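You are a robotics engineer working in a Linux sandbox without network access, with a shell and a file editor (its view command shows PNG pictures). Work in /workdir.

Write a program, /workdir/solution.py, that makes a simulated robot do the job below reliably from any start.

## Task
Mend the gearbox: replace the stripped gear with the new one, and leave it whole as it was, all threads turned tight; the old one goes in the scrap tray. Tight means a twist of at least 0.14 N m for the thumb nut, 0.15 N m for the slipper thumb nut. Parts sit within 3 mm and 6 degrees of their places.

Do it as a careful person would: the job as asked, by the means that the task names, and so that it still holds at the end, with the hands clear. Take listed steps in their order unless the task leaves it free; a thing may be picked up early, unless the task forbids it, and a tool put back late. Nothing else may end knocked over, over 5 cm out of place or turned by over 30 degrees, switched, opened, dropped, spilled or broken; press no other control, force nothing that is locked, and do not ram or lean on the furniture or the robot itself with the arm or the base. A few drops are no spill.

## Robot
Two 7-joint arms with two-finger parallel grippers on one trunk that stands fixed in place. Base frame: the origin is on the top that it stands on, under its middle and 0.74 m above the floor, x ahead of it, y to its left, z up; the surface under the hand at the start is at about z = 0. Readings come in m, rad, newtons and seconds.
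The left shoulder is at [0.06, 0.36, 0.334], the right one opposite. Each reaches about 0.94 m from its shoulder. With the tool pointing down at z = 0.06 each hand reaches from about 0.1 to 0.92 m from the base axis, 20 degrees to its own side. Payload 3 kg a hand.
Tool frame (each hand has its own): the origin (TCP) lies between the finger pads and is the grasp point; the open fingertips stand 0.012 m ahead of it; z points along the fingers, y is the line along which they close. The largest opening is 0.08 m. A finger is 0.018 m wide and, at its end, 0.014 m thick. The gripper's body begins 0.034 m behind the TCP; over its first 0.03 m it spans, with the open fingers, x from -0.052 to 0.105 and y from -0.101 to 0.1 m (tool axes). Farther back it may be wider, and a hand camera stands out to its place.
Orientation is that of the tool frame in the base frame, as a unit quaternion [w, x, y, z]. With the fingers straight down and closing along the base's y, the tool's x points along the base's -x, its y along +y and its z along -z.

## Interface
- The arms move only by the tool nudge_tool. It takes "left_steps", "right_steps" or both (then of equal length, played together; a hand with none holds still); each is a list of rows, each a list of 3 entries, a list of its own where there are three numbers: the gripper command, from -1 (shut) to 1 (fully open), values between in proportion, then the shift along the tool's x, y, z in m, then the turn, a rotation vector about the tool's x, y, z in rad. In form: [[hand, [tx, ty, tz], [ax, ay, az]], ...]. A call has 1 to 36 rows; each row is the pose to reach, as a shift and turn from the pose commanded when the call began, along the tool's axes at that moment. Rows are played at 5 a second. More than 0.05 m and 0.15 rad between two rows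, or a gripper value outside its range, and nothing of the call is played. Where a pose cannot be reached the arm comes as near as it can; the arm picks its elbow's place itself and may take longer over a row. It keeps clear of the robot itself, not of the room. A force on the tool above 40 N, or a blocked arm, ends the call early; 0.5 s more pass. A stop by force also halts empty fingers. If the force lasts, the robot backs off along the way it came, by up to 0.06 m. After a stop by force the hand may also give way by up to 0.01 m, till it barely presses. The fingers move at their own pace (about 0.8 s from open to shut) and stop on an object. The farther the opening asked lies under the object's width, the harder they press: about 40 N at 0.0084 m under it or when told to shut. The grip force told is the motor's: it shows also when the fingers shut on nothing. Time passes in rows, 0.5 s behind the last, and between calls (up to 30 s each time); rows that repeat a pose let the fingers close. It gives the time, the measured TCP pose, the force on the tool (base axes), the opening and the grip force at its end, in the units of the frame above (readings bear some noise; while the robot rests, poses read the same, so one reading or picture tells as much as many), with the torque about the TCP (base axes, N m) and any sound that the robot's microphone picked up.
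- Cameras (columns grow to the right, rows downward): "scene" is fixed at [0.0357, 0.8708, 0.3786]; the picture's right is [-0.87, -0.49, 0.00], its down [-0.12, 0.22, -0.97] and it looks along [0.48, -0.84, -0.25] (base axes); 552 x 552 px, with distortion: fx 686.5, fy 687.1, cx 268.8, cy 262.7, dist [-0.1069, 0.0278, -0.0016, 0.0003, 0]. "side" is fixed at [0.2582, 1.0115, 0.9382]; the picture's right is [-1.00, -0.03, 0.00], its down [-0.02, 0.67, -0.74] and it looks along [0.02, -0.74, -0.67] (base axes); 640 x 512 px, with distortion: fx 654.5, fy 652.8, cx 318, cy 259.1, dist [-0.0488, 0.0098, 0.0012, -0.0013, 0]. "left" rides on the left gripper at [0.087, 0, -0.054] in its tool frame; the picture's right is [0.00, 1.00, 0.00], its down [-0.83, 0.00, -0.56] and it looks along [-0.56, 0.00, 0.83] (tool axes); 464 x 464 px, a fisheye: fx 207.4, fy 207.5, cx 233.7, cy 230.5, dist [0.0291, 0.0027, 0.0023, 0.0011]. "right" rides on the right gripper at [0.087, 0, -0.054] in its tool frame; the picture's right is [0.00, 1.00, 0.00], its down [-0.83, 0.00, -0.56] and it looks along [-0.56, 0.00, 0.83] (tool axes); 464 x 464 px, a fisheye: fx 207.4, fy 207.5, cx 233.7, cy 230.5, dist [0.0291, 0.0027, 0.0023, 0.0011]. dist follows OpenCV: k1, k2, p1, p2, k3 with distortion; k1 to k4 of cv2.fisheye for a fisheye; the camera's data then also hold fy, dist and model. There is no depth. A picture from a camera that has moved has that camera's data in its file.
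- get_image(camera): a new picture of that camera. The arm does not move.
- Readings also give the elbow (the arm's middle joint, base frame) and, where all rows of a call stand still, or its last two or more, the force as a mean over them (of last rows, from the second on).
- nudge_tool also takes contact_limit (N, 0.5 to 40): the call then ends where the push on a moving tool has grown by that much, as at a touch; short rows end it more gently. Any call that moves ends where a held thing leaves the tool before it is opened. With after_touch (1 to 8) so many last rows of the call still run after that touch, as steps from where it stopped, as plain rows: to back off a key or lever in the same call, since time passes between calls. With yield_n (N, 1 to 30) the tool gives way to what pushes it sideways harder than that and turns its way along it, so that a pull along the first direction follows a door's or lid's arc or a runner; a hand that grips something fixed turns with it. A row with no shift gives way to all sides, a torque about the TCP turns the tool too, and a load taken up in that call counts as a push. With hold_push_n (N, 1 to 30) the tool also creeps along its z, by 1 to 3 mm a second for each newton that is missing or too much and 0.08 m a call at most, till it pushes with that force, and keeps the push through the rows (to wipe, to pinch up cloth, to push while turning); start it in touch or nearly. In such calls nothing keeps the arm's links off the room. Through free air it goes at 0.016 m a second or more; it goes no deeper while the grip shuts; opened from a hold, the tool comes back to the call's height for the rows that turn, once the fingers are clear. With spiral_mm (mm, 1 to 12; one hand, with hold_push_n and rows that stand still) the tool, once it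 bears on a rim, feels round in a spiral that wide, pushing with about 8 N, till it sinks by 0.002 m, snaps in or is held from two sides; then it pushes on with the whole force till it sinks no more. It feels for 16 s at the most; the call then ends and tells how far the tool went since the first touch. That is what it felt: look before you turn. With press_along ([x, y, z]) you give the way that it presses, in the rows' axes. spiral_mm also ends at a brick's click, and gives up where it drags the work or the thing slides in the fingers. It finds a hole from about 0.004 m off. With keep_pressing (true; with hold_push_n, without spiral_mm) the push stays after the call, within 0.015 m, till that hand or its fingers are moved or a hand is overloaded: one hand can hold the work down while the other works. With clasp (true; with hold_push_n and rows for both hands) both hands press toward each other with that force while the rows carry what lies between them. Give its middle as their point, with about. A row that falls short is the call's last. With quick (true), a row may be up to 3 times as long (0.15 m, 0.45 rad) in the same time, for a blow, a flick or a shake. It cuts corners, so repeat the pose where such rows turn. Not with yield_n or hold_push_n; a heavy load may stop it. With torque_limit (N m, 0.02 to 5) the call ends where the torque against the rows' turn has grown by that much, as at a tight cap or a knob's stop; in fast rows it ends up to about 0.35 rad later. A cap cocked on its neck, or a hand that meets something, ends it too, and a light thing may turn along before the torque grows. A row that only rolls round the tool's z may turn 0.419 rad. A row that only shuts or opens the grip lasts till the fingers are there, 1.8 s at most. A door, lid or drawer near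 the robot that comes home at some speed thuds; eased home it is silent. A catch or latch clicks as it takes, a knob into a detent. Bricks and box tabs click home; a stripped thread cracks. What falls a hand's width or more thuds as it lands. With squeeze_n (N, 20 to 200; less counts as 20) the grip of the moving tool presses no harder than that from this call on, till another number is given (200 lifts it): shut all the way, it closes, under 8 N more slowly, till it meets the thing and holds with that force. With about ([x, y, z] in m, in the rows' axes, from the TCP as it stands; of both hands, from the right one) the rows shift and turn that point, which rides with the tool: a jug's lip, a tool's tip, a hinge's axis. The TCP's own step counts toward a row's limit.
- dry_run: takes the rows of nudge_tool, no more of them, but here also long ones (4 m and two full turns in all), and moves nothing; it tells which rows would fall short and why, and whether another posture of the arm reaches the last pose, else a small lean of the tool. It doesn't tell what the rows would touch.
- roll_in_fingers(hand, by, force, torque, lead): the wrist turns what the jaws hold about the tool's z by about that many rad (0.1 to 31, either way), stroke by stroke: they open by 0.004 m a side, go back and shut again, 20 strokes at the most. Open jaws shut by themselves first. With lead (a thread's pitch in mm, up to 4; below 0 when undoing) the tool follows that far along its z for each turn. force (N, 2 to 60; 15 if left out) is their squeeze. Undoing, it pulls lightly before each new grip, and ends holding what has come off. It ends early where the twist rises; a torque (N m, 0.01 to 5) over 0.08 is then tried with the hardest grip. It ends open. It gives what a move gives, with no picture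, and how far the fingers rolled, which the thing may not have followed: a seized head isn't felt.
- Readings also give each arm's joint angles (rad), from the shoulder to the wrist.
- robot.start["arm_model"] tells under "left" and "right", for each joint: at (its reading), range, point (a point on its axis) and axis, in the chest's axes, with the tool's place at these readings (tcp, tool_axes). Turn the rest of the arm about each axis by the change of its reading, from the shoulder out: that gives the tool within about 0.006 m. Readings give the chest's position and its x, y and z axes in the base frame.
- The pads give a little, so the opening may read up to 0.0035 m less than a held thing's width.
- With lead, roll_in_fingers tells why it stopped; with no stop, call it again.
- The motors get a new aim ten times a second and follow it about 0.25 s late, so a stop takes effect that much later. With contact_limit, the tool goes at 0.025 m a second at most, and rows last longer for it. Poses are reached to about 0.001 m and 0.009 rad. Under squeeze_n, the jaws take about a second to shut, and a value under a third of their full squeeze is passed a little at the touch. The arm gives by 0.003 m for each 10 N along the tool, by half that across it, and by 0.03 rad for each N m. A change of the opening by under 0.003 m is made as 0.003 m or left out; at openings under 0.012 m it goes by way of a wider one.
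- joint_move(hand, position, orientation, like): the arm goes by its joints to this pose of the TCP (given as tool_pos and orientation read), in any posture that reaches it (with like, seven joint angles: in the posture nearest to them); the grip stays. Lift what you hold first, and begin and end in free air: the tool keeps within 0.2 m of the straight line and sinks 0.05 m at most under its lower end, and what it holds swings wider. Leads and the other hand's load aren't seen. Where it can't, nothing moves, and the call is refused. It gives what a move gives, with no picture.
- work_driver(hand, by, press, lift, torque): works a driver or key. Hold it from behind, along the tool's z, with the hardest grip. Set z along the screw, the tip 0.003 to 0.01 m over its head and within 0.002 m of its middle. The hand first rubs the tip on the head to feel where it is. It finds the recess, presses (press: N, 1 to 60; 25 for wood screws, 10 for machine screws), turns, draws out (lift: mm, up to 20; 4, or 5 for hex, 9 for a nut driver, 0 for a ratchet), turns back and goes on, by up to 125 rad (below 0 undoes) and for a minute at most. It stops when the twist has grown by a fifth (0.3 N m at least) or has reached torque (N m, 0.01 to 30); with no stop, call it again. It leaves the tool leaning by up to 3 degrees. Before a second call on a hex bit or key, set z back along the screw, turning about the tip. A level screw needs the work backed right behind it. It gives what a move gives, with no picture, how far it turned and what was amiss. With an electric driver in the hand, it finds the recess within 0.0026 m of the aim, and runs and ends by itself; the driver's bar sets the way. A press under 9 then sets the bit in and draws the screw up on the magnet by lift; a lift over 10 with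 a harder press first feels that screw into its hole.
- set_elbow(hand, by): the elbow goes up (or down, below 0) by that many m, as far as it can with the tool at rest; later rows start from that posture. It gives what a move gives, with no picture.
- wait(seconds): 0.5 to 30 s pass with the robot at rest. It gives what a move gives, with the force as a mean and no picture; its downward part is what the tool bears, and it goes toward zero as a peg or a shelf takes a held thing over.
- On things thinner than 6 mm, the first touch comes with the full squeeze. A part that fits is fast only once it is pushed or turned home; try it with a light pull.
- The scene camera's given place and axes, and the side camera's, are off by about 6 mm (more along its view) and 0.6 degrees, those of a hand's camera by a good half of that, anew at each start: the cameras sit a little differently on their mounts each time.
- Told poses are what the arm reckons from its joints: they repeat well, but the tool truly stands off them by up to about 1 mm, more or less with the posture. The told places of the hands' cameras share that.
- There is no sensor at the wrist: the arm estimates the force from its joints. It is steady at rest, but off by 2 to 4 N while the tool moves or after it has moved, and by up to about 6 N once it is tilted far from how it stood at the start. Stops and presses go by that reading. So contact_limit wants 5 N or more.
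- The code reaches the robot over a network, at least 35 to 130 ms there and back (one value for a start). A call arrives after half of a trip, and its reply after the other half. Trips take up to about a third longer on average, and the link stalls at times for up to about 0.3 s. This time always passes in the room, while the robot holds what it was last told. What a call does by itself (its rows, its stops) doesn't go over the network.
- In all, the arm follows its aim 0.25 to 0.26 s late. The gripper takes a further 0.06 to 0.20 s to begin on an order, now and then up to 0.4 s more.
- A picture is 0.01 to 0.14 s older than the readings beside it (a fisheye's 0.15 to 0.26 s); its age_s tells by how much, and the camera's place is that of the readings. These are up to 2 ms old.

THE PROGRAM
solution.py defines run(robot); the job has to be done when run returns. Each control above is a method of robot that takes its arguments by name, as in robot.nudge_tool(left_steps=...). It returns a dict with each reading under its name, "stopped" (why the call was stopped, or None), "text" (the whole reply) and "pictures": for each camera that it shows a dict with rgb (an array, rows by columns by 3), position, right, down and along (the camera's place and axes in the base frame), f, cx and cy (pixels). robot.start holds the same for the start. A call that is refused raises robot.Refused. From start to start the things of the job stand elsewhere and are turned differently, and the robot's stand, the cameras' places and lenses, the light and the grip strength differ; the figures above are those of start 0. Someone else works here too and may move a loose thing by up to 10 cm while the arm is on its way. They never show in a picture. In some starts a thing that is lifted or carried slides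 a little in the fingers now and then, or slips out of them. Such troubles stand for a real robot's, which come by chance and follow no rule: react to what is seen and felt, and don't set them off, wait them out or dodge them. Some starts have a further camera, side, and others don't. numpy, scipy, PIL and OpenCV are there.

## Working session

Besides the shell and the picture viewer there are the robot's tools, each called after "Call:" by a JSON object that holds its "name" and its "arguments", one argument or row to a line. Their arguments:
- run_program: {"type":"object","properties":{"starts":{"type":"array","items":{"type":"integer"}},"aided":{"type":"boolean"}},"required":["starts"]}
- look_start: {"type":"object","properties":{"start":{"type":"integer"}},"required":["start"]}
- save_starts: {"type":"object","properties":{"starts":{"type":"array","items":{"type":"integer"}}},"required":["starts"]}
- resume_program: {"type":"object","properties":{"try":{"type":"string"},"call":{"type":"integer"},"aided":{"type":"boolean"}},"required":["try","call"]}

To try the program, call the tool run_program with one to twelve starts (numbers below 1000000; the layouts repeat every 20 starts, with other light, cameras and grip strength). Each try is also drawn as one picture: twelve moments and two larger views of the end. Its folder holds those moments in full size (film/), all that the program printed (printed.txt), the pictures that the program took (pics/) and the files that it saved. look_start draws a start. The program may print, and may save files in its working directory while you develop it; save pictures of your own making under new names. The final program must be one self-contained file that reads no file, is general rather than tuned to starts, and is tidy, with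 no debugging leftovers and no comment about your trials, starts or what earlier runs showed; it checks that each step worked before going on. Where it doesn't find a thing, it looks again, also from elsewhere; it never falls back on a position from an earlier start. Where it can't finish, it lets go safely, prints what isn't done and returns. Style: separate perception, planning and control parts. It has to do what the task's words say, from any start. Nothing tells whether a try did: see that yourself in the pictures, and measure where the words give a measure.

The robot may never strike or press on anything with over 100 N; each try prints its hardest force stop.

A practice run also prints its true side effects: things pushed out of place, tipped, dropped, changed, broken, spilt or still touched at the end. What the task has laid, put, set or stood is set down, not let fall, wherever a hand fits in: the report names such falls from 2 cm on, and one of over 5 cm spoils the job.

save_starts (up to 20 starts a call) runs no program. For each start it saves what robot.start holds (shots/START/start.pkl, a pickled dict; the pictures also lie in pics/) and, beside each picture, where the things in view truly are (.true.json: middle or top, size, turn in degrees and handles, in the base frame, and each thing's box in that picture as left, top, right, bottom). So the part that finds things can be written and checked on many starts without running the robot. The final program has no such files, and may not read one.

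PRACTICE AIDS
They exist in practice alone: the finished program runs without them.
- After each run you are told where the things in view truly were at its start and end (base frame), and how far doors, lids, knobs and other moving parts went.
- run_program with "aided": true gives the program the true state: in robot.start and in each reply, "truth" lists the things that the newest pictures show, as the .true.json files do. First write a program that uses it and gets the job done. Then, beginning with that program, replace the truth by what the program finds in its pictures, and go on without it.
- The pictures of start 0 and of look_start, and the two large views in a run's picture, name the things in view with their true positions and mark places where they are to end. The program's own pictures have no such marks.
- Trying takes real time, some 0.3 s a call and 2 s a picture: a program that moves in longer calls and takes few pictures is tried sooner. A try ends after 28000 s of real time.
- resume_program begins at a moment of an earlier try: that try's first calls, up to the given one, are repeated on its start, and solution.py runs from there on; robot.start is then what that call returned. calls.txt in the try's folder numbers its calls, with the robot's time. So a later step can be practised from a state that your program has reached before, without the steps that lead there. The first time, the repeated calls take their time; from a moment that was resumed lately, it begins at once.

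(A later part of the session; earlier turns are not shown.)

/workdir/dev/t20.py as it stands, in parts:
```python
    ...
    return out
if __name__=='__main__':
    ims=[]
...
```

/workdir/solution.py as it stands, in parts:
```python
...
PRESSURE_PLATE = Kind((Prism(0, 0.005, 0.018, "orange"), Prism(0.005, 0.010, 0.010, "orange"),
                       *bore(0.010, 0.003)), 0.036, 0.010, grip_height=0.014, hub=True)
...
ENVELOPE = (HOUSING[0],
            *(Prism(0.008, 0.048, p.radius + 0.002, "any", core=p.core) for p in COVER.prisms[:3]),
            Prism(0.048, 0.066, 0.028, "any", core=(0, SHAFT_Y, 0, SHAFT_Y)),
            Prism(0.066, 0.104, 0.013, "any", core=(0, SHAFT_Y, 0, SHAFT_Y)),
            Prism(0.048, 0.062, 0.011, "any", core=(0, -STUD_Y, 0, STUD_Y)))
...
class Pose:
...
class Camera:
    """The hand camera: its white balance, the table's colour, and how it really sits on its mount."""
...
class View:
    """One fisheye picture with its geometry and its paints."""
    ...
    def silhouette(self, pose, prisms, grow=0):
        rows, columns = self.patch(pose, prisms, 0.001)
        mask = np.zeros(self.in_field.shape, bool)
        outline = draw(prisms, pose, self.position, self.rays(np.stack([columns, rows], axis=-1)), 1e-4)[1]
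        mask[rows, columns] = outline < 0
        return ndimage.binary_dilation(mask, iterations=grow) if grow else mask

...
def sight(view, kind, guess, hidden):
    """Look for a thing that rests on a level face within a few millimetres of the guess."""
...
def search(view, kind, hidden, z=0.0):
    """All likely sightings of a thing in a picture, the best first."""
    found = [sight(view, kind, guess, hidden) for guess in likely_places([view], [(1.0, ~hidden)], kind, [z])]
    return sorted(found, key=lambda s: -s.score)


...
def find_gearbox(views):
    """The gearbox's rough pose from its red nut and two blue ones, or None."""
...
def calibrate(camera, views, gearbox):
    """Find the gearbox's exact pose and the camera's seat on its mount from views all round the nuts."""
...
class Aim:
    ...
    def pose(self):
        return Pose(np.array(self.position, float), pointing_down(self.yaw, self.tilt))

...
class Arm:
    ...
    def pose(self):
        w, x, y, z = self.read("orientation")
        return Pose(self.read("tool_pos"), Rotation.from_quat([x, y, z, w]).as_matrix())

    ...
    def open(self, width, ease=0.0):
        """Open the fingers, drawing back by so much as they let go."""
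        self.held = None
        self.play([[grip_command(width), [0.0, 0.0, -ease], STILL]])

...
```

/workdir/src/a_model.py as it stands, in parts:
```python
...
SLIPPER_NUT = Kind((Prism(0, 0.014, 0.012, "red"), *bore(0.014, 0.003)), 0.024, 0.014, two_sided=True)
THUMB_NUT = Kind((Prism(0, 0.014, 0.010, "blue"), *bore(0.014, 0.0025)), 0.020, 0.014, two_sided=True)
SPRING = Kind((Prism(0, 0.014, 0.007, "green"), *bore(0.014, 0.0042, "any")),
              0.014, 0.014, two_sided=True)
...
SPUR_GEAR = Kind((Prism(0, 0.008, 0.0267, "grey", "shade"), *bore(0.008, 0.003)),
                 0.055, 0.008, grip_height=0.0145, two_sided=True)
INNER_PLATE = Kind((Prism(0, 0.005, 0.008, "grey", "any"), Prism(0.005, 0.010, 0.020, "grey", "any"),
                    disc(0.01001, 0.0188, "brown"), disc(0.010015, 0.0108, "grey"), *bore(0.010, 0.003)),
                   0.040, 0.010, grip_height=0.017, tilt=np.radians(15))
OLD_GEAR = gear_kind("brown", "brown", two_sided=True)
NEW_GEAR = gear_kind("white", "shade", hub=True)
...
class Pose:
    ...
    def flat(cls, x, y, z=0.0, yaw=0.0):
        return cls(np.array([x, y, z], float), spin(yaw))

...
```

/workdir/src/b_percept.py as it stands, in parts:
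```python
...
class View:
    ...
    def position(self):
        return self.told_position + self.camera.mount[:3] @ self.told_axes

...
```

```bash
cd /workdir && cat src/a_model.py && cat dev/wrap.py
```

```text
"""Mend the gearbox: strip it down, swap the idler gear, scrap the old one and build it up again.

The right arm does the work and looks through its own hand camera; the left arm stands aside.
The file has five parts: the model of the things, perception, planning, control and the job.
Lengths are in metres and angles in radians.
"""
from contextlib import suppress
from dataclasses import dataclass, field, replace
from functools import partial
from itertools import chain, groupby, product
from operator import itemgetter

import cv2
import numpy as np
from scipy import ndimage, optimize
from scipy.spatial.transform import Rotation

TURN = 2 * np.pi
UP = np.array([0.0, 0.0, 1.0])
WORK_AREA = ((0.0, 0.68), (-0.32, 0.56))        # x and y ranges of the table that is mapped
ROBOT_FRONT = 0.19                              # the x up to which the robot's own parts stand on it


class Failure(Exception):
    """A step that could not be done."""


def spin(yaw):
    return Rotation.from_euler("z", yaw).as_matrix()


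def wrap(angle, period=TURN):
    return (angle + period / 2) % period - period / 2


# ======================================================================================
# Model of the things
# ======================================================================================

@dataclass(frozen=True)
class Prism:
    """An upright cylinder, drawn out over a rectangle (x0, y0, x1, y1), with its paints."""
    low: float
    high: float
    radius: float
    face: str
    wall: str = None
    core: tuple = (0.0, 0.0, 0.0, 0.0)

    def level_distance(self, points):
        plan = points[..., :2]
        return np.linalg.norm(plan - np.clip(plan, self.core[:2], self.core[2:]), axis=-1) - self.radius


def disc(z, radius, paint, y=0.0):
    """A round mark on a level face."""
    return Prism(z, z, radius, paint, core=(0.0, y, 0.0, y))


def bore(height, radius, paint="hole"):
    """A hole as it shows on the top and on the bottom."""
    return disc(height + 2e-5, radius, paint), disc(-2e-5, radius, paint)


@dataclass(frozen=True)
class Kind:
    """What a thing looks like and how it is held. Its origin is the middle of its foot."""
    prisms: tuple
    width: float            # across the grip
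    height: float
    grip_height: float = 0.015      # of the TCP over the foot
    grip_y: float = 0.0
    tilt: float = 0.0       # lean of the hand that keeps its body off the slipper shaft
    play: float = 0.008     # room on each side between the thing and the open fingers
    squeeze: float = 20.0   # N; light things are carried in a light grip
    period: float = 0.0     # least turn after which it looks the same; 0 for round things
    two_sided: bool = False     # whether it looks the same upside down
    hub: bool = False           # whether a low hub on its top is all that tells its two sides apart
    other_grips: tuple = ()     # further places where a long thing can be taken, each a grip_y and a width

    @property
    def waist(self):
        """The height of the middle of its widest part."""
        widest = max(self.prisms, key=lambda p: p.radius)
        return (widest.low + widest.high) / 2

    @property
    def rims(self):
        """Points on its edges."""
        return np.array([(p.radius * np.cos(a), y + p.radius * np.sin(a), z) for p in self.prisms if p.high > p.low
                         for y in np.unique(np.linspace(p.core[1], p.core[3], 7)) for z in (p.low, p.high)
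                         for a in np.arange(12) * TURN / 12])

    @property
    def reach(self):
        return max(np.hypot(max(-p.core[0], p.core[2]), max(-p.core[1], p.core[3])) + p.radius
                   for p in self.prisms)


def paints_of(prisms):
    return {paint for p in prisms for paint in (p.face, p.wall) if paint}


def gear_kind(paint, wall, **sides):
    prisms = (Prism(0, 0.014, 0.0127, paint, wall), Prism(0.014, 0.017, 0.006, paint), *bore(0.017, 0.0028))
    return Kind(prisms, 0.027, 0.017, grip_height=0.0195, tilt=np.radians(15), play=0.0065, **sides)


STUD_Y, SHAFT_Y, IDLER_Y, DIFFERENTIAL_Y = 0.075, -0.034, -0.011, 0.029
SHAFT_TOP = 0.098

SLIPPER_NUT = Kind((Prism(0, 0.014, 0.012, "red"), *bore(0.014, 0.003)), 0.024, 0.014, two_sided=True)
THUMB_NUT = Kind((Prism(0, 0.014, 0.010, "blue"), *bore(0.014, 0.0025)), 0.020, 0.014, two_sided=True)
SPRING = Kind((Prism(0, 0.014, 0.007, "green"), *bore(0.014, 0.0042, "any")),
              0.014, 0.014, two_sided=True)
PRESSURE_PLATE = Kind((Prism(0, 0.005, 0.018, "orange"), Prism(0.005, 0.010, 0.010, "orange"),
                       *bore(0.010, 0.003)), 0.036, 0.010, grip_height=0.014, hub=True)
SPUR_GEAR = Kind((Prism(0, 0.008, 0.0267, "grey", "shade"), *bore(0.008, 0.003)),
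                 0.055, 0.008, grip_height=0.0145, two_sided=True)
INNER_PLATE = Kind((Prism(0, 0.005, 0.008, "grey", "any"), Prism(0.005, 0.010, 0.020, "grey", "any"),
                    disc(0.01001, 0.0188, "brown"), disc(0.010015, 0.0108, "grey"), *bore(0.010, 0.003)),
                   0.040, 0.010, grip_height=0.017, tilt=np.radians(15))
OLD_GEAR = gear_kind("brown", "brown", two_sided=True)
NEW_GEAR = gear_kind("white", "shade", hub=True)
COVER = Kind((Prism(0, 0.022, 0.011, "black", core=(0, -STUD_Y, 0, STUD_Y)),
              Prism(0, 0.022, 0.0206, "black", core=(0, SHAFT_Y, 0, DIFFERENTIAL_Y)),
              Prism(0, 0.022, 0.033, "black", core=(0, DIFFERENTIAL_Y, 0, DIFFERENTIAL_Y)),
              disc(0.02201, 0.008, "grey", SHAFT_Y), disc(0.02202, 0.004, "any", SHAFT_Y),
              disc(0.02201, 0.011, "grey", DIFFERENTIAL_Y), disc(0.02202, 0.0065, "any", DIFFERENTIAL_Y)),
             0.0413, 0.022, grip_height=0.0195, grip_y=-0.008, tilt=np.radians(15), play=0.0075, squeeze=45.0,
             period=TURN, other_grips=((SHAFT_Y, 0.0413), (DIFFERENTIAL_Y, 0.066), (-0.068, 0.022), (0.073, 0.022)))
TRAY = Kind((Prism(0, 0.022, 0.006, "red", core=(-0.034, -0.044, 0.034, 0.044)),), 0.08, 0.022, period=np.pi)
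TRAY_FLOOR = 0.004
TRAY_SHELL = (replace(TRAY.prisms[0], high=TRAY_FLOOR),
              *(Prism(0, TRAY.height, 0.003, "red", core=core) for x, y in ((0.038, 0.048), (-0.038, -0.048))
                for core in ((x, -0.048, x, 0.048), (-0.038, y, 0.038, y))))

# What stays fixed to the table when the parts are off: holder, housing, differential, shaft and studs.
# Its y axis runs from stud to stud.
HOUSING = (Prism(0, 0.008, 0.002, "shade", core=(-0.048, -0.098, 0.048, 0.098)),
           *(replace(p, low=0.008, high=0.026) for p in COVER.prisms[:3]),
           *(Prism(0.026, top, radius, "shade", core=(0, y, 0, y)) for y, radius, top in (
               (DIFFERENTIAL_Y, 0.026, 0.041), (DIFFERENTIAL_Y, 0.006, 0.056), (SHAFT_Y, 0.011, 0.041),
               (SHAFT_Y, 0.003, SHAFT_TOP), (STUD_Y, 0.003, 0.055), (-STUD_Y, 0.003, 0.055))))

# The room that the whole gearbox takes up.
ENVELOPE = (HOUSING[0],
            *(Prism(0.008, 0.048, p.radius + 0.002, "any", core=p.core) for p in COVER.prisms[:3]),
            Prism(0.048, 0.066, 0.028, "any", core=(0, SHAFT_Y, 0, SHAFT_Y)),
            Prism(0.066, 0.104, 0.013, "any", core=(0, SHAFT_Y, 0, SHAFT_Y)),
            Prism(0.048, 0.062, 0.011, "any", core=(0, -STUD_Y, 0, STUD_Y)))


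def finger_prisms(opening):
    """The two fingers in the tool frame."""
    return [Prism(low, high, 0.003, "any", core=(-0.008, min(near, far), 0.008, max(near, far)))
            for side in (-1, 1)
            for low, high, inner, outer in ((-0.012, 0.014, 0.001, 0.018), (-0.036, -0.004, 0.008, 0.03))
            for near, far in [(side * (opening / 2 + inner), side * (opening / 2 + outer))]]


def hand_points(opening):
    """Points on the outside of the hand, its camera and the wrist, in the tool frame."""
    fingers = [(x, side * (opening / 2 + out), z) for x in (-0.009, 0.009) for side in (-1, 1)
               for out, z in ((0.0, 0.012), (0.014, 0.012), (0.018, -0.008), (0.026, -0.024))]
    body = [(x, y, z) for x in (-0.023, 0.0, 0.023) for y in np.linspace(-0.1, 0.1, 11) for z in (-0.034, -0.09)]
    box = [(-0.052, y, z) for y in (-0.025, 0.0, 0.025) for z in (-0.045, -0.08)]
    camera = [(x, y, -0.04) for x in (0.07, 0.088, 0.105) for y in (-0.02, 0.0, 0.02)]
    wrist = [(0.06 * np.cos(a), 0.06 * np.sin(a), -0.16) for a in np.arange(8) * TURN / 8]
    return np.array(fingers + body + box + camera + wrist)


def pointing_down(yaw, tilt=0.0):
    """The tool's axes. At yaw 0 the fingers close along y; a tilt raises the camera's side."""
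    return spin(yaw) @ np.diag([-1.0, 1.0, -1.0]) @ Rotation.from_euler("y", tilt).as_matrix()


@dataclass
class Pose:
    position: np.ndarray
    rotation: np.ndarray = field(default_factory=lambda: np.eye(3))

    @classmethod
    def flat(cls, x, y, z=0.0, yaw=0.0):
        return cls(np.array([x, y, z], float), spin(yaw))

    @property
    def yaw(self):
        return np.arctan2(-self.rotation[0, 1], self.rotation[1, 1])

    def at(self, x=0.0, y=0.0, z=0.0):
        return Pose(self.position + self.rotation @ [x, y, z], self.rotation)

    @property
    def lean(self):
        return np.arccos(np.clip(self.rotation[2, 2], -1, 1))

    def turned(self, turn, height):
        """Turned by a rotation vector about the point at this height on its axis."""
        return Pose(self.at(z=height).position, Rotation.from_rotvec(turn).as_matrix() @ self.rotation).at(z=-height)

    def overturned(self, height):
        return self.turned(np.pi * self.rotation[:, 1], height)

    def local(self, points):
        return (points - self.position) @ self.rotation

    def seen_from(self, frame):
        return Pose(frame.local(self.position), frame.rotation.T @ self.rotation)

    def carried_by(self, frame):
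        return Pose(frame.at(*self.position).position, frame.rotation @ self.rotation)


def free_space(points, things):
    """The distance from points to the table and to the nearest of these things, taken as solid below their tops."""
    gaps = [np.maximum(p.level_distance(local), local[:, 2] - p.high)
            for pose, prisms in things for local in [pose.local(points)] for p in prisms]
    return np.min([points[:, 2], *gaps], axis=0)


@dataclass
class Part:
    """A part of the gearbox, its place there, and where it is now."""
    name: str
    kind: Kind
    station: float          # along the gearbox
    seat: float             # height of its foot when it is home
    entry: float            # height of its foot where it first meets its post
    pitch: float = 0.0      # of its thread, if it is a nut
    swing: tuple = ()       # yaws, from the gearbox's, between which the hand turns it
    home: bool = True
    place: Pose = None      # where it was last seen or put while it is off the gearbox


def gearbox_parts():
    """The parts over the idler, in the order in which they come off."""
    wide, narrow = np.radians([0, 250]), np.radians([38, 142])
    return [Part("slipper thumb nut", SLIPPER_NUT, SHAFT_Y, 0.090, SHAFT_TOP, 0.001, wide),
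            Part("slipper spring", SPRING, SHAFT_Y, 0.076, SHAFT_TOP),
            Part("pressure plate", PRESSURE_PLATE, SHAFT_Y, 0.066, SHAFT_TOP),
            Part("spur gear", SPUR_GEAR, SHAFT_Y, 0.058, SHAFT_TOP),
            Part("inner slipper plate", INNER_PLATE, SHAFT_Y, 0.048, SHAFT_TOP),
            Part("thumb nut by the differential", THUMB_NUT, STUD_Y, 0.048, 0.055, 0.0008, wide),
            Part("thumb nut by the slipper", THUMB_NUT, -STUD_Y, 0.048, 0.055, 0.0008, narrow),
            Part("gear cover", COVER, 0.0, 0.026, 0.084)]


def gearbox_prisms(parts):
    """The shape of the gearbox with those of the parts that are home."""
    return [*HOUSING, *(replace(p, low=p.low + part.seat, high=p.high + part.seat,
                                core=tuple(np.add(p.core, [0, part.station] * 2)))
                        for part in parts if part.home for p in part.kind.prisms if p.high > p.low)]




# ---------------- development wrapper (not part of the final program)
import pickle as _pk, time as _tm, traceback as _tb
_LOG=open('log.txt','w'); _T0=_tm.time(); _ST={'n':0,'t':0,'truth':None,'tag':''}
def _log(*a): print(*a,file=_LOG,flush=True)
def _mm(v): return '('+','.join('%.1f'%(1e3*x) for x in v)+')'
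class _Proxy:
    def __init__(s,r): s._r=r; s.start=r.start; s.Refused=r.Refused
    def __getattr__(s,name):
        f=getattr(s._r,name)
        def call(**kw):
            r=f(**kw); _ST['n']+=1
            if name=='get_image':
                pic=dict(r['pictures'][kw['camera']]); a=_ST['job'].arm
                pic.update(tool_pos=a.reading['right_tool_pos'],tool_q=a.reading['right_orientation'],opening=a.opening,truth=r.get('truth'),mount=None if _ST['job'].camera is None else _ST['job'].camera.mount.copy(),held=next((k for k,v in globals().items() if isinstance(v,Kind) and v.prisms is a.held.prisms and k.isupper()),None) if a.held else None,tag=_ST['tag'])
                _pk.dump(pic,open('p%04d.pkl'%_ST['n'],'wb')); _ST['truth']=r.get('truth'); _ST.setdefault('T',[]).append(r.get('truth') or []); o=''
                if a.held and r.get('truth'):
                    for t in r['truth']:
                        if 'centre' in t and 'tilt' in t and np.linalg.norm(np.array(t['centre'])-a.pose.position)<0.03:
                            o+=' INHAND %s tool%s tilt %s yaw %s'%(t['name'],_mm((np.array(t['centre'])-a.pose.position)@pointing_down(a.aim.yaw)),t['tilt'],t['yaw'])
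                _log('  %d pic'%_ST['n'],o)
            elif name=='dry_run':
                if 'every row' not in r['text']: _log('  %d dry'%_ST['n'],r['text'][:120])
            else:
                h='left' if 'left_steps' in kw or kw.get('hand')=='left' else 'right'; _ST['t']=r['time']; w,x,y,z=r[h+'_orientation']; R=Rotation.from_quat([x,y,z,w]).as_matrix()
                extra={k:v for k,v in r.items() if not k.startswith(('left','right','chest','stop')) and k not in('text','time','truth','pictures')}
                _log('  %d t%.1f'%(_ST['n'],r['time']),h[0],len(kw.get(h+'_steps',[])),_mm(r[h+'_tool_pos']),'y%.0f'%np.degrees(np.arctan2(-R[0,1],R[1,1])),'F',r[h+'_contact_force'],'Tz',r[h+'_wrist_torque'][2],'j%.1f'%r[h+'_joint angles'][2],'op %.1f'%(1e3*r[h+'_opening']),'g',r[h+'_grasp_force'],'JM' if name=='joint_move' else ''.join(k[0] for k in kw if 'steps' not in k),('STOP '+r['stopped'][:150].replace('stopped in ','').replace('(right hand)','').split('; the comm')[0]) if r['stopped'] else '',extra or '')
            return r
        return call
def _trace(cls,name,result=False):
    f=getattr(cls,name)
    def g(self,*a,**k):
        tag=name+' '+' '.join(x.name for x in a if isinstance(x,Part))
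        if not result: _ST['tag']=tag; _log('>',tag,'t%.0f'%_ST['t'],'real%.0f'%(_tm.time()-_T0))
        try: r=f(self,*a,**k)
        except Exception as e: _log('! ',tag,type(e).__name__,e); raise
        if result: _log('=',tag,r if not isinstance(r,float) else round(r,2))
        return r
    setattr(cls,name,g)
for _n in [n for n in 'survey look_for recover take_off pick_up set_aside set_down scrap fit unscrew screw_down inspect stand_clear rescue turn_over'.split() if hasattr(Job,n)]: _trace(Job,_n)
for _n in ['spot','shows_home','shows_scrapped']: _trace(Job,_n,True)
for _n in ['comes_away']: _trace(Arm,_n,True)
_sight=sight
def sight(view,kind,guess,hidden,*a,**k):
    s=_sight(view,kind,guess,hidden,*a,**k)
    if _ST['job'].terrain:
        near=[t for t in _ST['truth'] or [] if 'tilt' in t and np.linalg.norm(np.array(t['centre'])-s.pose.at(z=kind.height/2).position)<0.008]
        near.sort(key=lambda t:np.linalg.norm(np.array(t['centre'])-s.pose.at(z=kind.height/2).position))
        _log('    sight',_mm(s.pose.position),'y%.1f L%.2f A%.2f T%.2f S%.2f'%(np.degrees(s.pose.yaw),s.likeness,s.apart,s.on_table,s.seen),*['ERR %s %s tilt %s yaw %s'%(t['name'],_mm(s.pose.at(z=kind.height/2).position-t['centre']),t['tilt'],t['yaw']) for t in near[:1]])
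    return s
_lr=Job.look_round
def _lr2(self,part,spot):
    _ST['T']=[]; n0=_ST['n']; t0=_tm.process_time(); p=_lr(self,part,spot)
    nm={'spur gear':'slipper spur gear'}.get(part.name,'thumb nut' if part.kind is THUMB_NUT else part.name)
    T={(tuple(np.round(t['centre'],3).tolist()),t['tilt']) for TT in _ST['T'] for t in TT if t['name']==nm and 'tilt' in t}
    _log('LOC',part.name,'at',_mm(spot[:2]),'calls',n0,_ST['n'],'->',p and (_mm(p.at(z=part.kind.height/2).position),round(np.degrees(p.lean))),'truth',T,'cpu%.0f'%(_tm.process_time()-t0)); return p
Job.look_round=_lr2
_sh=Job.shows_home
def _sh2(self,part,view):
    s=Fit(view,part.kind,self.seat_of(part),view.blind).judge(self.seat_of(part)); _log('    home L%.2f A%.2f S%.2f'%(s.likeness,s.apart,s.seen)); return _sh(self,part,view)
Job.shows_home=_sh2
_init=Job.__init__
def _i(self,robot): _init(self,robot); _ST['job']=self
Job.__init__=_i
_run=run
def run(robot):
    try: _run(_Proxy(robot))
    except Exception: _log(_tb.format_exc()); raise
    finally:
        j=_ST['job']
        if j.gearbox is not None: _log('gearbox',_mm(j.gearbox.position),np.degrees(j.gearbox.yaw),'mount',_mm(j.camera.mount))
        if j.terrain: _pk.dump((j.terrain.fixed,j.terrain.loose),open('terrain.pk','wb'))
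        _log('END t%.0f real%.0f'%(_ST['t'],_tm.time()-_T0))
```

```bash
cd /workdir && cat runs/035_start203/pics/457_right.json; cat > dev/r1.py <<'E'
import sys,glob,json,cv2,numpy as np
sys.path.insert(0,'/workdir')
from solution import *
def load(f):
    d=json.load(open(f.replace('.png','.json'))); d['rgb']=cv2.imread(f)[...,::-1].copy(); return d
def tool_of(d):
    A=np.array([d['right'],d['down'],d['along']])
    B=np.array([[0,1,0],[-.83,0,-.56],[-.56,0,.83]]); B=B/np.linalg.norm(B,axis=1)[:,None]
    R=A.T@B
    return Pose(np.array(d['position'])-R@[0.087,0,-0.054],R)
def pics(run):
    return [f for f in sorted(glob.glob(f'runs/{run}/pics/*_right.png')) if '000_' not in f]
def setup(run):
    fs=pics(run); P=[load(f) for f in fs[:8]]
    cam=Camera(P[0]); V=[View(p,cam,tool_of(p),0.08) for p in P]
    g=calibrate(cam,V,find_gearbox(V[:4]))
    return fs,cam,g
if __name__=='__main__':
    fs,cam,g=setup('035_start203')
    for i in (30,31,32,35,40):
        p=load(fs[i]); v=View(p,cam,tool_of(p),0.052)
        hidden=v.blind|v.silhouette(g,ENVELOPE,grow=1)
        for s in search(v,PRESSURE_PLATE,hidden)[:2]:
            print(i,np.round(s.pose.position*1e3,1),'L%.2f A%.2f T%.2f S%.2f'%(s.likeness,s.apart,s.on_table,s.seen))
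        if i==31: true=search(v,PRESSURE_PLATE,hidden)[0].pose
    for i in (30,32,35,40):
        p=load(fs[i]); v=View(p,cam,tool_of(p),0.052)
        s=sight(v,PRESSURE_PLATE,true,v.blind); print('sight',i,np.round(s.pose.position*1e3,1),'L%.2f A%.2f T%.2f S%.2f'%(s.likeness,s.apart,s.on_table,s.seen))
        m=v.silhouette(true,PRESSURE_PLATE.prisms)
        print(np.percentile(p['rgb'][m],[10,50,90],axis=0).tolist(),np.percentile(v.colour[m],[10,50,90],axis=0).round(2).tolist(),cam.gain,cam.table)
E
python3 dev/r1.py
```

```text
{"position": [0.3636, 0.2653, 0.1536], "right": [-0.8657, -0.5006, -0.001], "down": [-0.4146, 0.7156, 0.5621], "along": [-0.2808, 0.487, -0.827], "f": 207.4, "cx": 233.7, "cy": 230.5, "fy": 207.5, "dist": [0.0291, 0.0027, 0.0023, 0.0011], "model": "fisheye", "age_s": 0.186}30 [319.9 340.5   0. ] L0.28 A1.00 T1.00 S1.00
31 [319.6 340.1   0. ] L0.94 A1.00 T1.00 S1.00
32 [319.7 340.2   0. ] L0.56 A1.00 T1.00 S1.00
35 [319.3 340.4   0. ] L0.38 A1.00 T1.00 S1.00
sight 30 [320.  340.5   0. ] L0.28 A1.00 T1.00 S1.00
[[122.0, 79.80000000000001, 22.0], [255.0, 238.0, 136.0], [255.0, 255.0, 188.0]] [[-0.08, -0.73, -0.46], [-0.01, -0.43, 0.31], [0.27, -0.19, 0.42]] [0.9144144  0.99509805 1.1092896 ] [ 0.1477046 -0.2847972]
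sight 32 [319.7 340.2   0. ] L0.56 A1.00 T1.00 S1.00
[[148.3, 98.0, 29.600000000000023], [255.0, 212.0, 97.0], [255.0, 243.0, 124.0]] [[-0.03, -0.86, -0.35], [0.09, -0.65, 0.12], [0.25, -0.54, 0.22]] [0.9144144  0.99509805 1.1092896 ] [ 0.1477046 -0.2847972]
sight 35 [319.3 340.4   0. ] L0.38 A1.00 T1.00 S1.00
[[125.0, 82.0, 20.900000000000006], [255.0, 230.5, 119.0], [255.0, 255.0, 200.0]] [[-0.08, -0.81, -0.49], [0.02, -0.5, 0.22], [0.29, -0.13, 0.4]] [0.9144144  0.99509805 1.1092896 ] [ 0.1477046 -0.2847972]
sight 40 [319.7 340.4   0. ] L0.18 A1.00 T1.00 S1.00
[[130.0, 87.0, 20.0], [255.0, 250.0, 144.0], [255.0, 255.0, 198.0]] [[-0.08, -0.74, -0.46], [-0.05, -0.41, 0.28], [0.26, -0.14, 0.38]] [0.9144144  0.99509805 1.1092896 ] [ 0.1477046 -0.2847972]
```

```bash
cd /workdir && cat > dev/r2.py <<'E'
import sys
sys.path.insert(0,'/workdir/dev')
from r1 import *
from multiprocessing import Pool
K={'snut':SLIPPER_NUT,'tnut':THUMB_NUT,'spring':SPRING,'plate':PRESSURE_PLATE,'spur':SPUR_GEAR,'inner':INNER_PLATE,'new':NEW_GEAR,'old':OLD_GEAR}
def one(run):
    fs,cam,g=setup(run); out=[]
    for i,f in enumerate(fs[8:],8):
        p=load(f); t=tool_of(p)
        if abs(t.position[2]-0.1)>0.004: continue
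        v=View(p,cam,t,0.06); hidden=v.blind|v.silhouette(g,ENVELOPE,grow=1)
        best=[]
        for n,k in K.items():
            s=sight(v,k,Pose.flat(*t.position[:2]),hidden)
            if s.on_table>0.4 and s.apart>0.65: best.append((round(s.likeness,2),n,round(s.apart,2),round(s.on_table,2),round(s.seen,2)))
        out.append((i,max(best) if best else None))
    return run,out
if __name__=='__main__':
    with Pool(4) as P:
        for run,out in P.imap(one,sys.argv[1:]):
            print(run,' '.join(f'{i}:{b[1]}={b[0]:.2f}' if b else f'{i}:-' for i,b in out),flush=True)
E
nproc; OMP_NUM_THREADS=1 python3 dev/r2.py $(cd runs; ls -d 035_*)
```

```text
2
035_start200 18:new=0.97 20:- 22:tnut=0.78 24:tnut=0.85 26:inner=0.70 28:spur=1.00 30:plate=0.95 32:spring=0.66 34:snut=0.90
035_start201 18:new=0.96 20:spur=0.79 22:tnut=0.83 24:tnut=0.83 33:plate=0.96 35:inner=0.71 37:spur=0.99 39:plate=0.96 41:spring=0.67 43:snut=0.91
035_start202 18:new=0.96 20:- 22:tnut=0.83 24:tnut=0.83 26:inner=0.70 28:spur=0.99 30:plate=0.96 32:spring=0.64 34:snut=0.90
035_start203 18:new=0.96 20:- 22:spur=0.90 24:tnut=0.83 26:inner=0.74 28:spur=0.99 30:plate=0.28 35:plate=0.38 40:new=0.22 50:plate=0.96 52:spring=0.69 54:snut=0.87
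035_start204 17:new=0.70 24:new=0.96 26:spur=0.82 28:plate=0.91 30:spur=0.99 32:new=0.71 34:spur=1.00 36:plate=0.96 38:spring=0.66 40:snut=0.89
035_start205 18:new=0.96 20:- 22:tnut=0.78 24:tnut=0.77 26:new=0.70 28:spur=0.99 30:plate=0.82 32:spring=0.71 34:snut=0.92
035_start206 18:new=0.97 20:plate=0.00 22:spur=0.88 24:tnut=0.83 26:inner=0.73 28:spur=0.99 30:plate=0.57 32:spring=0.74 34:snut=0.90
035_start207 18:new=0.97 20:- 22:spur=1.00 24:spur=0.88 26:inner=0.71 28:spur=0.99 30:plate=0.49 35:plate=0.96 37:spring=0.68 39:snut=0.89
035_start208 18:new=0.97 20:spur=0.90 22:tnut=0.83 24:tnut=0.79 26:inner=0.72 28:spur=0.99 30:plate=0.96 32:spring=0.69 34:snut=0.83
035_start209 22:old=0.91 25:new=0.97 27:spur=0.83 29:tnut=0.82 31:tnut=0.86 33:inner=0.75 35:spur=0.99 37:spur=0.98 39:spur=0.85 41:snut=0.90 50:spur=0.99
035_start210 18:new=0.97 20:spur=0.76 22:tnut=0.84 24:tnut=0.81 26:spur=0.87 28:spur=0.99 30:plate=0.96 32:spring=0.66 34:snut=0.84
035_start211 18:new=0.97 27:new=0.95 29:spring=0.00 31:tnut=0.77 36:tnut=0.79 41:tnut=0.79 43:tnut=0.83 45:inner=0.68 47:spur=1.00 49:plate=0.96 51:spring=0.63 53:snut=0.87
```

```bash
cd /workdir && cat src/c_plan.py
```

```text
# ======================================================================================
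# Planning
# ======================================================================================

TRAVEL_HEIGHT = 0.135       # of the TCP; what it holds then clears the gearbox
MIRROR = {"right": 1.0, "left": -1.0}       # the figures below are the right arm's
SHOULDER = (0.06, -0.36)
CRAMPED = ((*SHOULDER, 0.34), (0.06, 0.36, 0.215), (0.0, 0.0, 0.16))    # circles round the robot's own parts
HUB = np.array([0.27, 0.12])        # over this point the hand has room to turn
WRIST_MIDDLE = np.radians(45)       # the hand's yaw from the arm's bearing when the wrist is half way round
WRIST_SWING = np.radians(150)       # how far it turns from there with ease
STOOP = np.radians(22)              # a greater lean toward the own shoulder brings the forearm down on things
TILT_RANGE = np.radians([-20, 45])  # over which the hand stays off the table while its fingers reach it


@dataclass
class Aim:
    """A pose of the hand. The yaw is not wrapped, since the wrist cannot turn without end."""
    position: np.ndarray
    yaw: float
    tilt: float = 0.0

    @property
    def pose(self):
        return Pose(np.array(self.position, float), pointing_down(self.yaw, self.tilt))

    def at_height(self, z):
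        return Aim(np.array([*self.position[:2], z]), self.yaw, self.tilt)

    def raised(self, by):
        return self.at_height(self.position[2] + by)

    def drawn_back(self, by):
        return Aim(self.pose.at(z=-by).position, self.yaw, self.tilt)


def bearing(position, side="right"):
    return np.arctan2(position[..., 1] - MIRROR[side] * SHOULDER[1], position[..., 0] - SHOULDER[0])


def wrist_turn(position, yaw, side="right"):
    return yaw - bearing(position, side) - MIRROR[side] * WRIST_MIDDLE


def stoop(position, yaw, tilt):
    """How far the hand leans toward its own shoulder."""
    return -tilt * np.cos(yaw - bearing(position))


def in_wrist_range(position, yaw):
    """The same yaw, less the whole turns that the wrist cannot make."""
    return yaw - TURN * np.round(wrist_turn(position, yaw) / TURN)


def grip_aim(kind, pose, yaw=None):
    """Where the hand is when it holds a thing at this pose; a round thing can be held at any yaw."""
    yaw = in_wrist_range(pose.position, pose.yaw + np.pi / 2) if yaw is None else yaw
    return Aim(pose.at(y=kind.grip_y, z=kind.grip_height).position, yaw, kind.tilt)


def held_pose(kind, aim):
    """The pose of the thing that the hand holds at this aim."""
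    return Pose(np.array(aim.position), spin(aim.yaw - np.pi / 2)).at(y=-kind.grip_y, z=-kind.grip_height)


def open_width(kind):
    return kind.width + 2 * kind.play


def hand_room(clearance, aim, opening):
    return clearance(aim.position + hand_points(opening) @ aim.pose.rotation.T).min()


def between(start, goal, count):
    """So many aims on the straight way from the start to the goal, which is the last of them."""
    return [Aim(start.position + (goal.position - start.position) * share, start.yaw + (goal.yaw - start.yaw) * share,
                start.tilt + (goal.tilt - start.tilt) * share) for share in np.arange(1, count + 1) / count]


def routes(start, goal, clearance=None):
    """Ways from one aim in the air to another, as lists of corners: straight, or turning over the hub.

    Those that keep the hand off tall things come first.
    """
    hub = np.array([*HUB, max(start.position[2], goal.position[2])])
    ways = [[goal], [Aim(hub, start.yaw, start.tilt), Aim(hub, goal.yaw, goal.tilt), goal]]

    def room(way):
        return min(hand_room(clearance, aim, 0.08) for a, b in zip([start, *way], way) for aim in between(a, b, 12))

    return sorted(ways, key=lambda way: -min(room(way), 0.0)) if clearance else ways


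def rank_aims(aims, clearance, opening, yaw_now):
    """The aims in the order of the room that they leave the hand, and then of the turn that they need."""
    return sorted(aims, key=lambda a: (abs(wrist_turn(a.position, a.yaw)) > WRIST_SWING,
                                       0.002 * abs(a.yaw - yaw_now) - min(hand_room(clearance, a, opening), 0.016)))


def grasps(terrain, kind, pose, yaw_now):
    """The ways to take hold of a thing on the table, the best first."""
    yaws = [None] if kind.period else np.radians(np.arange(-30, 256, 15))
    clearance = terrain.clearance(without=terrain.plan(pose, kind.prisms, 0.007))
    return rank_aims([grip_aim(kind, pose, yaw) for yaw in yaws], clearance, open_width(kind), yaw_now)


def tray_aims(terrain, kind, tray, yaw_now):
    """The ways to set a thing down in the middle of the tray, with the fingers along its length."""
    yaws = [in_wrist_range(tray.position, tray.yaw + half + off)
            for half in (0, np.pi) for off in np.radians([0, -20, 20])]
    aims = [grip_aim(kind, tray.at(z=TRAY_FLOOR), yaw) for yaw in yaws]
    return rank_aims(aims, terrain.clearance(without=terrain.plan(tray, TRAY.prisms, 0.015)), open_width(kind), yaw_now)


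def resting_places(terrain, kind, gearbox, kept, yaw_now, side="right", count=40):
    """Aims that set a thing down on free table near the gearbox, the best first; kept cells are left free."""
    spots = ground_grid((0.11, 0.52), (-0.16, 0.42), 0.01).reshape(-1, 3)
    for_thing, for_hand = terrain.clearance(kept=kept), terrain.clearance()
    elbow_room = np.min([np.hypot(spots[:, 0] - x, spots[:, 1] - MIRROR[side] * y) - radius
                         for x, y, radius in CRAMPED], axis=0)
    free = (for_thing(spots) > kind.width / 2) & (elbow_room > 0)
    spots, elbow_room = spots[free], elbow_room[free]
    crowding = np.maximum(0.04 - elbow_room, 0)
    outline = np.unique(kind.rims * [1, 1, 0], axis=0)
    sweep = np.array([(0.11 * np.cos(a), 0.11 * np.sin(a), TRAVEL_HEIGHT + 0.034) for a in np.arange(12) * TURN / 12])
    overhead = for_hand(spots[:, None] + sweep).min(axis=1)
    distance = np.linalg.norm(spots - gearbox.position, axis=1)
    choices = []
    for yaw in MIRROR[side] * np.radians(np.arange(0, 241, 15 if kind.period else 30)):
        pose = Pose.flat(0, 0, 0, yaw - np.pi / 2)
        aim = grip_aim(kind, pose, yaw)
        gap = for_thing(spots[:, None] + outline @ pose.rotation.T).min(axis=1)
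        room = for_hand(spots[:, None] + aim.position + hand_points(open_width(kind)) @ aim.pose.rotation.T).min(axis=1)
        least = np.minimum(np.minimum(gap, room), overhead + 0.01)
        merit = (np.minimum(gap, 0.026) + np.minimum(room, 0.022) + 4 * np.minimum(least, 0.012)
                 - 0.06 * distance - 0.15 * crowding - 0.002 * abs(yaw - yaw_now))
        usable = ((least > 0.003) & (np.abs(wrist_turn(spots, yaw, side)) < WRIST_SWING)
                  & (stoop(spots, yaw, kind.tilt) < np.minimum(STOOP, elbow_room / 0.2)))
        choices += [(merit[i], Aim(spots[i] + aim.position, yaw, kind.tilt)) for i in np.nonzero(usable)[0]]
    chosen = []
    for _, aim in sorted(choices, key=lambda c: -c[0]):
        if all(np.linalg.norm(aim.position - a.position) + 0.03 * abs(aim.yaw - a.yaw) > 0.025 for a in chosen):
            chosen.append(aim)
        if len(chosen) == count:
            break
    return chosen


def levelled(kind, pose, aim):
    """A thing gripped at this aim, as a kind that is put down as near to level as the hand can turn it.

    With it comes a measure of how far it then is from coming to rest upright.
    """
    in_hand = pose.seen_from(aim.pose)
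    tipping = np.arctan2(kind.width, kind.height) - np.radians(15)

    def unrest(tilt):
        angle = Pose(in_hand.position, pointing_down(0.0, tilt) @ in_hand.rotation).lean
        off_level = min(angle, np.pi - angle)
        return off_level + 1.2 * (off_level > tipping) + 0.6 * (angle > off_level and not kind.two_sided)

    tilt = min(np.linspace(*TILT_RANGE, 14), key=unrest)
    points = np.vstack([in_hand.position + kind.rims @ in_hand.rotation.T, hand_points(kind.width) + 0.002 * UP])
    return replace(kind, tilt=tilt, grip_height=-(points @ pointing_down(0.0, tilt)[2]).min()), unrest(tilt)


def rescue_grips(kind, pose, things, surroundings, tried):
    """The ways to take a thing that lies anyhow, the best first: each an aim and the kind as it is then held."""
    # The posts are thickened, so that they cannot pass between the hand's points.
    posts = [replace(p, radius=0.011) for p in HOUSING if p.high > 0.05]
    things = [*things, (things[0][0], posts)]

    def clearance(points):
        return np.minimum(free_space(points, things), surroundings(points))

    def way(grip_y, width, yaw, tilt, depth):
        waist = pose.at(y=grip_y, z=kind.waist).position
        skew = abs(pose.rotation[:, 2] @ spin(yaw)[:, 1])
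        gripped = replace(kind, width=width * np.sqrt(1 - skew ** 2) + kind.height * skew, grip_y=grip_y, play=0.006)
        aim = Aim(waist, yaw, tilt).drawn_back(depth)
        held, unrest = levelled(gripped, pose, aim)
        insecure = (depth / 0.011) ** 2 + 2 * min(skew, 1.2 - skew) + 8 * abs(grip_y - kind.grip_y)
        overturn = max(abs(wrist_turn(waist, yaw)) - WRIST_SWING, 0)
        awkward = 0.15 * abs(tilt) + 3 * overturn + 1.5 * (stoop(waist, yaw, tilt) > STOOP)
        room = hand_room(clearance, aim, open_width(gripped))
        cramped = -np.interp(room, (-0.05, 0.0, 0.0015, 0.01), (-25.0, 0.0, 0.4, 0.55))
        again = sum(np.linalg.norm(aim.position - a.position) < 0.01 and abs(yaw - a.yaw) < 0.4 for a in tried)
        return unrest + insecure + awkward + cramped + again, aim, held

    grips = [(kind.grip_y, kind.width), *kind.other_grips]
    yaws = [in_wrist_range(pose.position, pose.yaw + np.pi / 2)] if kind.period else np.radians(np.arange(-40, 256, 10))
    ways = [min((way(*grip, yaw, tilt, depth) for depth in (0.002, 0.005, 0.007, 0.009, 0.0105)), key=itemgetter(0))
            for grip, yaw, tilt in product(grips, yaws, np.linspace(*TILT_RANGE, 7))]
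    return [(aim, held) for _, aim, held in sorted(ways, key=itemgetter(0))]


def taking_grip(kind, pose, giving):
    """The pose in which the other hand takes an upturned thing from the giving one, and the kind as then held.

    It comes from the opposite side, with its fingers across the giver's or, on a long thing, beside them.
    """
    given_y = pose.local(giving.position)[1]
    grip_y = max(kind.grip_y, kind.grip_y - 0.022, key=lambda y: abs(y - given_y)) if kind.period else 0.0
    held = replace(kind, tilt=0.0, grip_height=max(kind.waist + 0.007, 0.014), grip_y=grip_y)
    square = giving.turned(np.cross(giving.rotation[:, 2], pose.rotation[:, 2]), 0.0).rotation
    axes = square @ np.diag([1.0, -1.0, -1.0]) @ spin(0.0 if kind.period else np.pi / 2)
    return Pose(pose.at(y=grip_y, z=kind.waist + 0.007).position, axes), held


def circle_aims(terrain, spot, yaw_now):
    """For each of four sides, the views of a spot that there is room for, the closest first."""
    clearance, inward = terrain.clearance(), (HUB - spot[:2]) / max(np.linalg.norm(HUB - spot[:2]), 0.15)
    stations = [np.array([*(spot[:2] + back * inward), TRAVEL_HEIGHT + up])
                for back, up in ((0, 0), (0.05, 0), (0, 0.045), (0.1, 0), (0.1, 0.045), (0.15, 0), (0.15, 0.09))]
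    sides = [[Aim(station, yaw) for station in stations if hand_room(clearance, Aim(station, yaw), 0.08) > 0.006]
             for yaw in np.radians([0, 85, 170, 250])]
    return sides if yaw_now < 2.2 else sides[::-1]


def search_spots(here):
    """This spot, and then spots all over the table, the nearest first."""
    spots = [np.array([x, y]) for x in (0.18, 0.40) for y in (-0.08, 0.14, 0.36)]
    return [here[:2], *sorted(spots, key=lambda spot: np.linalg.norm(spot - here[:2]))]


def survey_aims():
    """High views that cover the table between them."""
    return [Aim(np.array(position), *np.radians(angles)) for position, angles in (
        ((0.40, 0.10, 0.34), (0, 25)), ((0.27, -0.06, 0.30), (90, 10)),
        ((0.42, 0.12, 0.33), (180, 10)), ((0.30, 0.20, 0.30), (255, 10)))]


def calibration_aims(gearbox):
    """Close views of the gearbox from its four sides."""
    return [Aim(gearbox.at(y=y, z=TRAVEL_HEIGHT).position,
                in_wrist_range(gearbox.position, gearbox.yaw + np.radians(yaw)))
            for y, yaw in ((-0.04, 255), (0.02, 180), (0.03, 90), (-0.03, 0))]
```

```bash
cd /workdir && cat > dev/r3.py <<'E'
import glob,pickle,numpy as np,os,sys
for d in sorted(glob.glob('runs/0[123]*_start*')):
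    fs=sorted(glob.glob(d+'/p0*.pkl'))
    if len(fs)<30: continue
    first=None; out=[]
    for f in fs:
        p=pickle.load(open(f,'rb'))
        if not p.get('truth'): continue
        T={t['name']:np.array(t['centre']) for t in p['truth'] if 'centre' in t}
        sp=[k for k in T if 'spring' in k]
        if not sp: continue
        if first is None: first=T[sp[0]]
        if p['tag'].startswith(('fit slipper spring','screw_down slipper','inspect')):
            out.append((p['tag'][:12],np.round((T[sp[0]]-first)*1e3,1).tolist()))
    if out: print(d,out[:2])
E
python3 dev/r3.py | tail -40; f=$(ls -d runs/03[0-4]*_start*/log.txt | tail -1); echo $f; grep -A22 '^> fit slipper spring' $f | cut -c1-220
```

```text
runs/021_start12 [('fit slipper ', [0.0, 1.0, 43.0]), ('fit slipper ', [0.0, -2.0, 0.0])]
runs/021_start13 [('fit slipper ', [1.0, 1.0, 44.0]), ('fit slipper ', [0.0, -1.0, 0.0])]
runs/021_start6 [('fit slipper ', [0.0, 1.0, 44.0]), ('fit slipper ', [0.0, -1.0, 0.0])]
runs/021_start8 [('fit slipper ', [1.0, 1.0, 44.0]), ('fit slipper ', [1.0, -1.0, 0.0])]
runs/025_start110 [('fit slipper ', [0.0, -1.0, 0.0]), ('screw_down s', [0.0, -1.0, 0.0])]
runs/025_start114 [('fit slipper ', [1.0, -1.0, 0.0]), ('screw_down s', [1.0, -2.0, 0.0])]
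runs/025_start115 [('fit slipper ', [1.0, -1.0, 0.0]), ('screw_down s', [1.0, -1.0, 0.0])]
runs/028_start109 [('fit slipper ', [1.0, -1.0, 0.0]), ('screw_down s', [1.0, -1.0, 0.0])]
runs/028_start116 [('fit slipper ', [0.0, -1.0, 0.0]), ('screw_down s', [0.0, -1.0, 0.0])]
runs/028_start118 [('fit slipper ', [-1.0, 1.0, 0.0]), ('screw_down s', [-1.0, 1.0, 0.0])]
runs/032_start100 [('fit slipper ', [0.0, -2.0, 0.0]), ('screw_down s', [0.0, -2.0, 0.0])]
runs/032_start101 [('fit slipper ', [0.0, -1.0, 0.0]), ('screw_down s', [0.0, -1.0, 0.0])]
runs/032_start103 [('fit slipper ', [0.0, -2.0, 0.0]), ('screw_down s', [0.0, -2.0, 0.0])]
runs/032_start105 [('fit slipper ', [0.0, -1.0, 0.0]), ('screw_down s', [0.0, -1.0, 0.0])]
runs/032_start107 [('fit slipper ', [0.0, -1.0, 0.0]), ('screw_down s', [0.0, -1.0, 0.0])]
runs/032_start111 [('fit slipper ', [0.0, -2.0, 0.0]), ('screw_down s', [0.0, -2.0, 0.0])]
runs/032_start117 [('fit slipper ', [0.0, -1.0, 0.0]), ('screw_down s', [0.0, -1.0, 0.0])]
runs/032_start119 [('fit slipper ', [1.0, -1.0, 0.0]), ('screw_down s', [1.0, -1.0, 0.0])]
runs/033_start124 [('fit slipper ', [0.0, -1.0, 0.0])]
runs/033_start133 [('fit slipper ', [1.0, -1.0, 0.0]), ('screw_down s', [1.0, -1.0, 0.0])]
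runs/034_start126 [('fit slipper ', [0.0, -1.0, 0.0]), ('screw_down s', [0.0, 0.0, 0.0])]
runs/034_start130 [('fit slipper ', [0.0, -2.0, 0.0])]
runs/034_start132 [('fit slipper ', [0.0, 1.0, 0.0]), ('screw_down s', [0.0, 1.0, 0.0])]
runs/034_start132/log.txt
> fit slipper spring t1639 real2692
  934 t1641.1 r 6 (309.7,130.6,134.4) y90 F [0.2, 0.4, -1.5] Tz 0.1 j-0.1 op 13.2 g 19.4   
  935 t1641.8 r 1 (311.0,131.6,121.3) y90 F [-0.7, 1.2, 0.4] Tz 0.2 j-0.1 op 13.2 g 19.0   
  936 t1643.1 r 1 (310.9,131.4,121.1) y90 F [-0.4, 0.6, -0.4] Tz 0.19 j-0.1 op 12.9 g 29.0 s  
  937 t1646.9 r 10 (310.0,130.8,90.3) y90 F [-2.1, 1.2, -0.4] Tz 0.18 j-0.1 op 12.9 g 29.2 hsp STOP row 10 : it sank and bears again, or is held from two sides {'the right tool went since the first touch': [-0.0009, -0.0
  938 t1647.9 r 1 (310.0,130.8,90.2) y90 F [-2.1, 1.1, -1.2] Tz 0.17 j-0.1 op 30.0 g 0.0   
  939 t1649.2 r 4 (309.6,130.8,135.1) y90 F [-1.7, 0.4, -1.1] Tz 0.09 j-0.1 op 30.0 g 0.0   
  940 pic 
    home L0.54 A1.00 S1.00
= shows_home slipper spring True
> pick_up slipper thumb nut t1649 real2709
  943 t1651.1 r 3 (330.3,9.2,135.4) y105 F [-0.8, -0.2, -1.2] Tz 0.15 j-0.1 op 39.9 g 0.0 q  
  944 t1652.5 r 4 (329.9,10.0,100.5) y105 F [-0.1, 0.4, -0.1] Tz 0.02 j-0.1 op 39.9 g 0.0   
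  945 pic 
    sight (330.2,11.1,0.0) y150.0 L0.92 A1.00 T0.99 S1.00 ERR slipper thumb nut (0.2,0.1,0.0) tilt 0 yaw -6.0
= spot slipper thumb nut True
  946 t1654.0 r 2 (330.5,10.9,35.2) y105 F [-2.2, -0.6, 0.7] Tz 0.18 j-0.1 op 39.9 g 0.0   
  947 t1655.6 r 5 (330.2,11.6,14.4) y105 F [0.4, 0.0, 0.9] Tz 0.18 j-0.1 op 39.9 g 0.1 c  
  948 t1657.5 r 1 (330.4,11.4,14.3) y105 F [-1.8, -0.5, -0.9] Tz 0.13 j-0.1 op 23.1 g 20.0 s  
  949 t1659.0 r 4 (330.3,10.7,135.4) y105 F [-0.3, 0.6, -1.5] Tz 0.02 j-0.1 op 23.1 g 19.3   
> fit slipper thumb nut t1659 real2721
  951 t1663.5 r 19 (310.9,131.2,134.9) y-110 F [-1.3, 1.3, 0.0] Tz 0.17 j0.2 op 23.1 g 20.2   
  952 t1664.3 r 1 (310.9,131.2,120.8) y-110 F [-1.6, -0.4, -0.9] Tz 0.16 j0.2 op 23.1 g 20.1   
```

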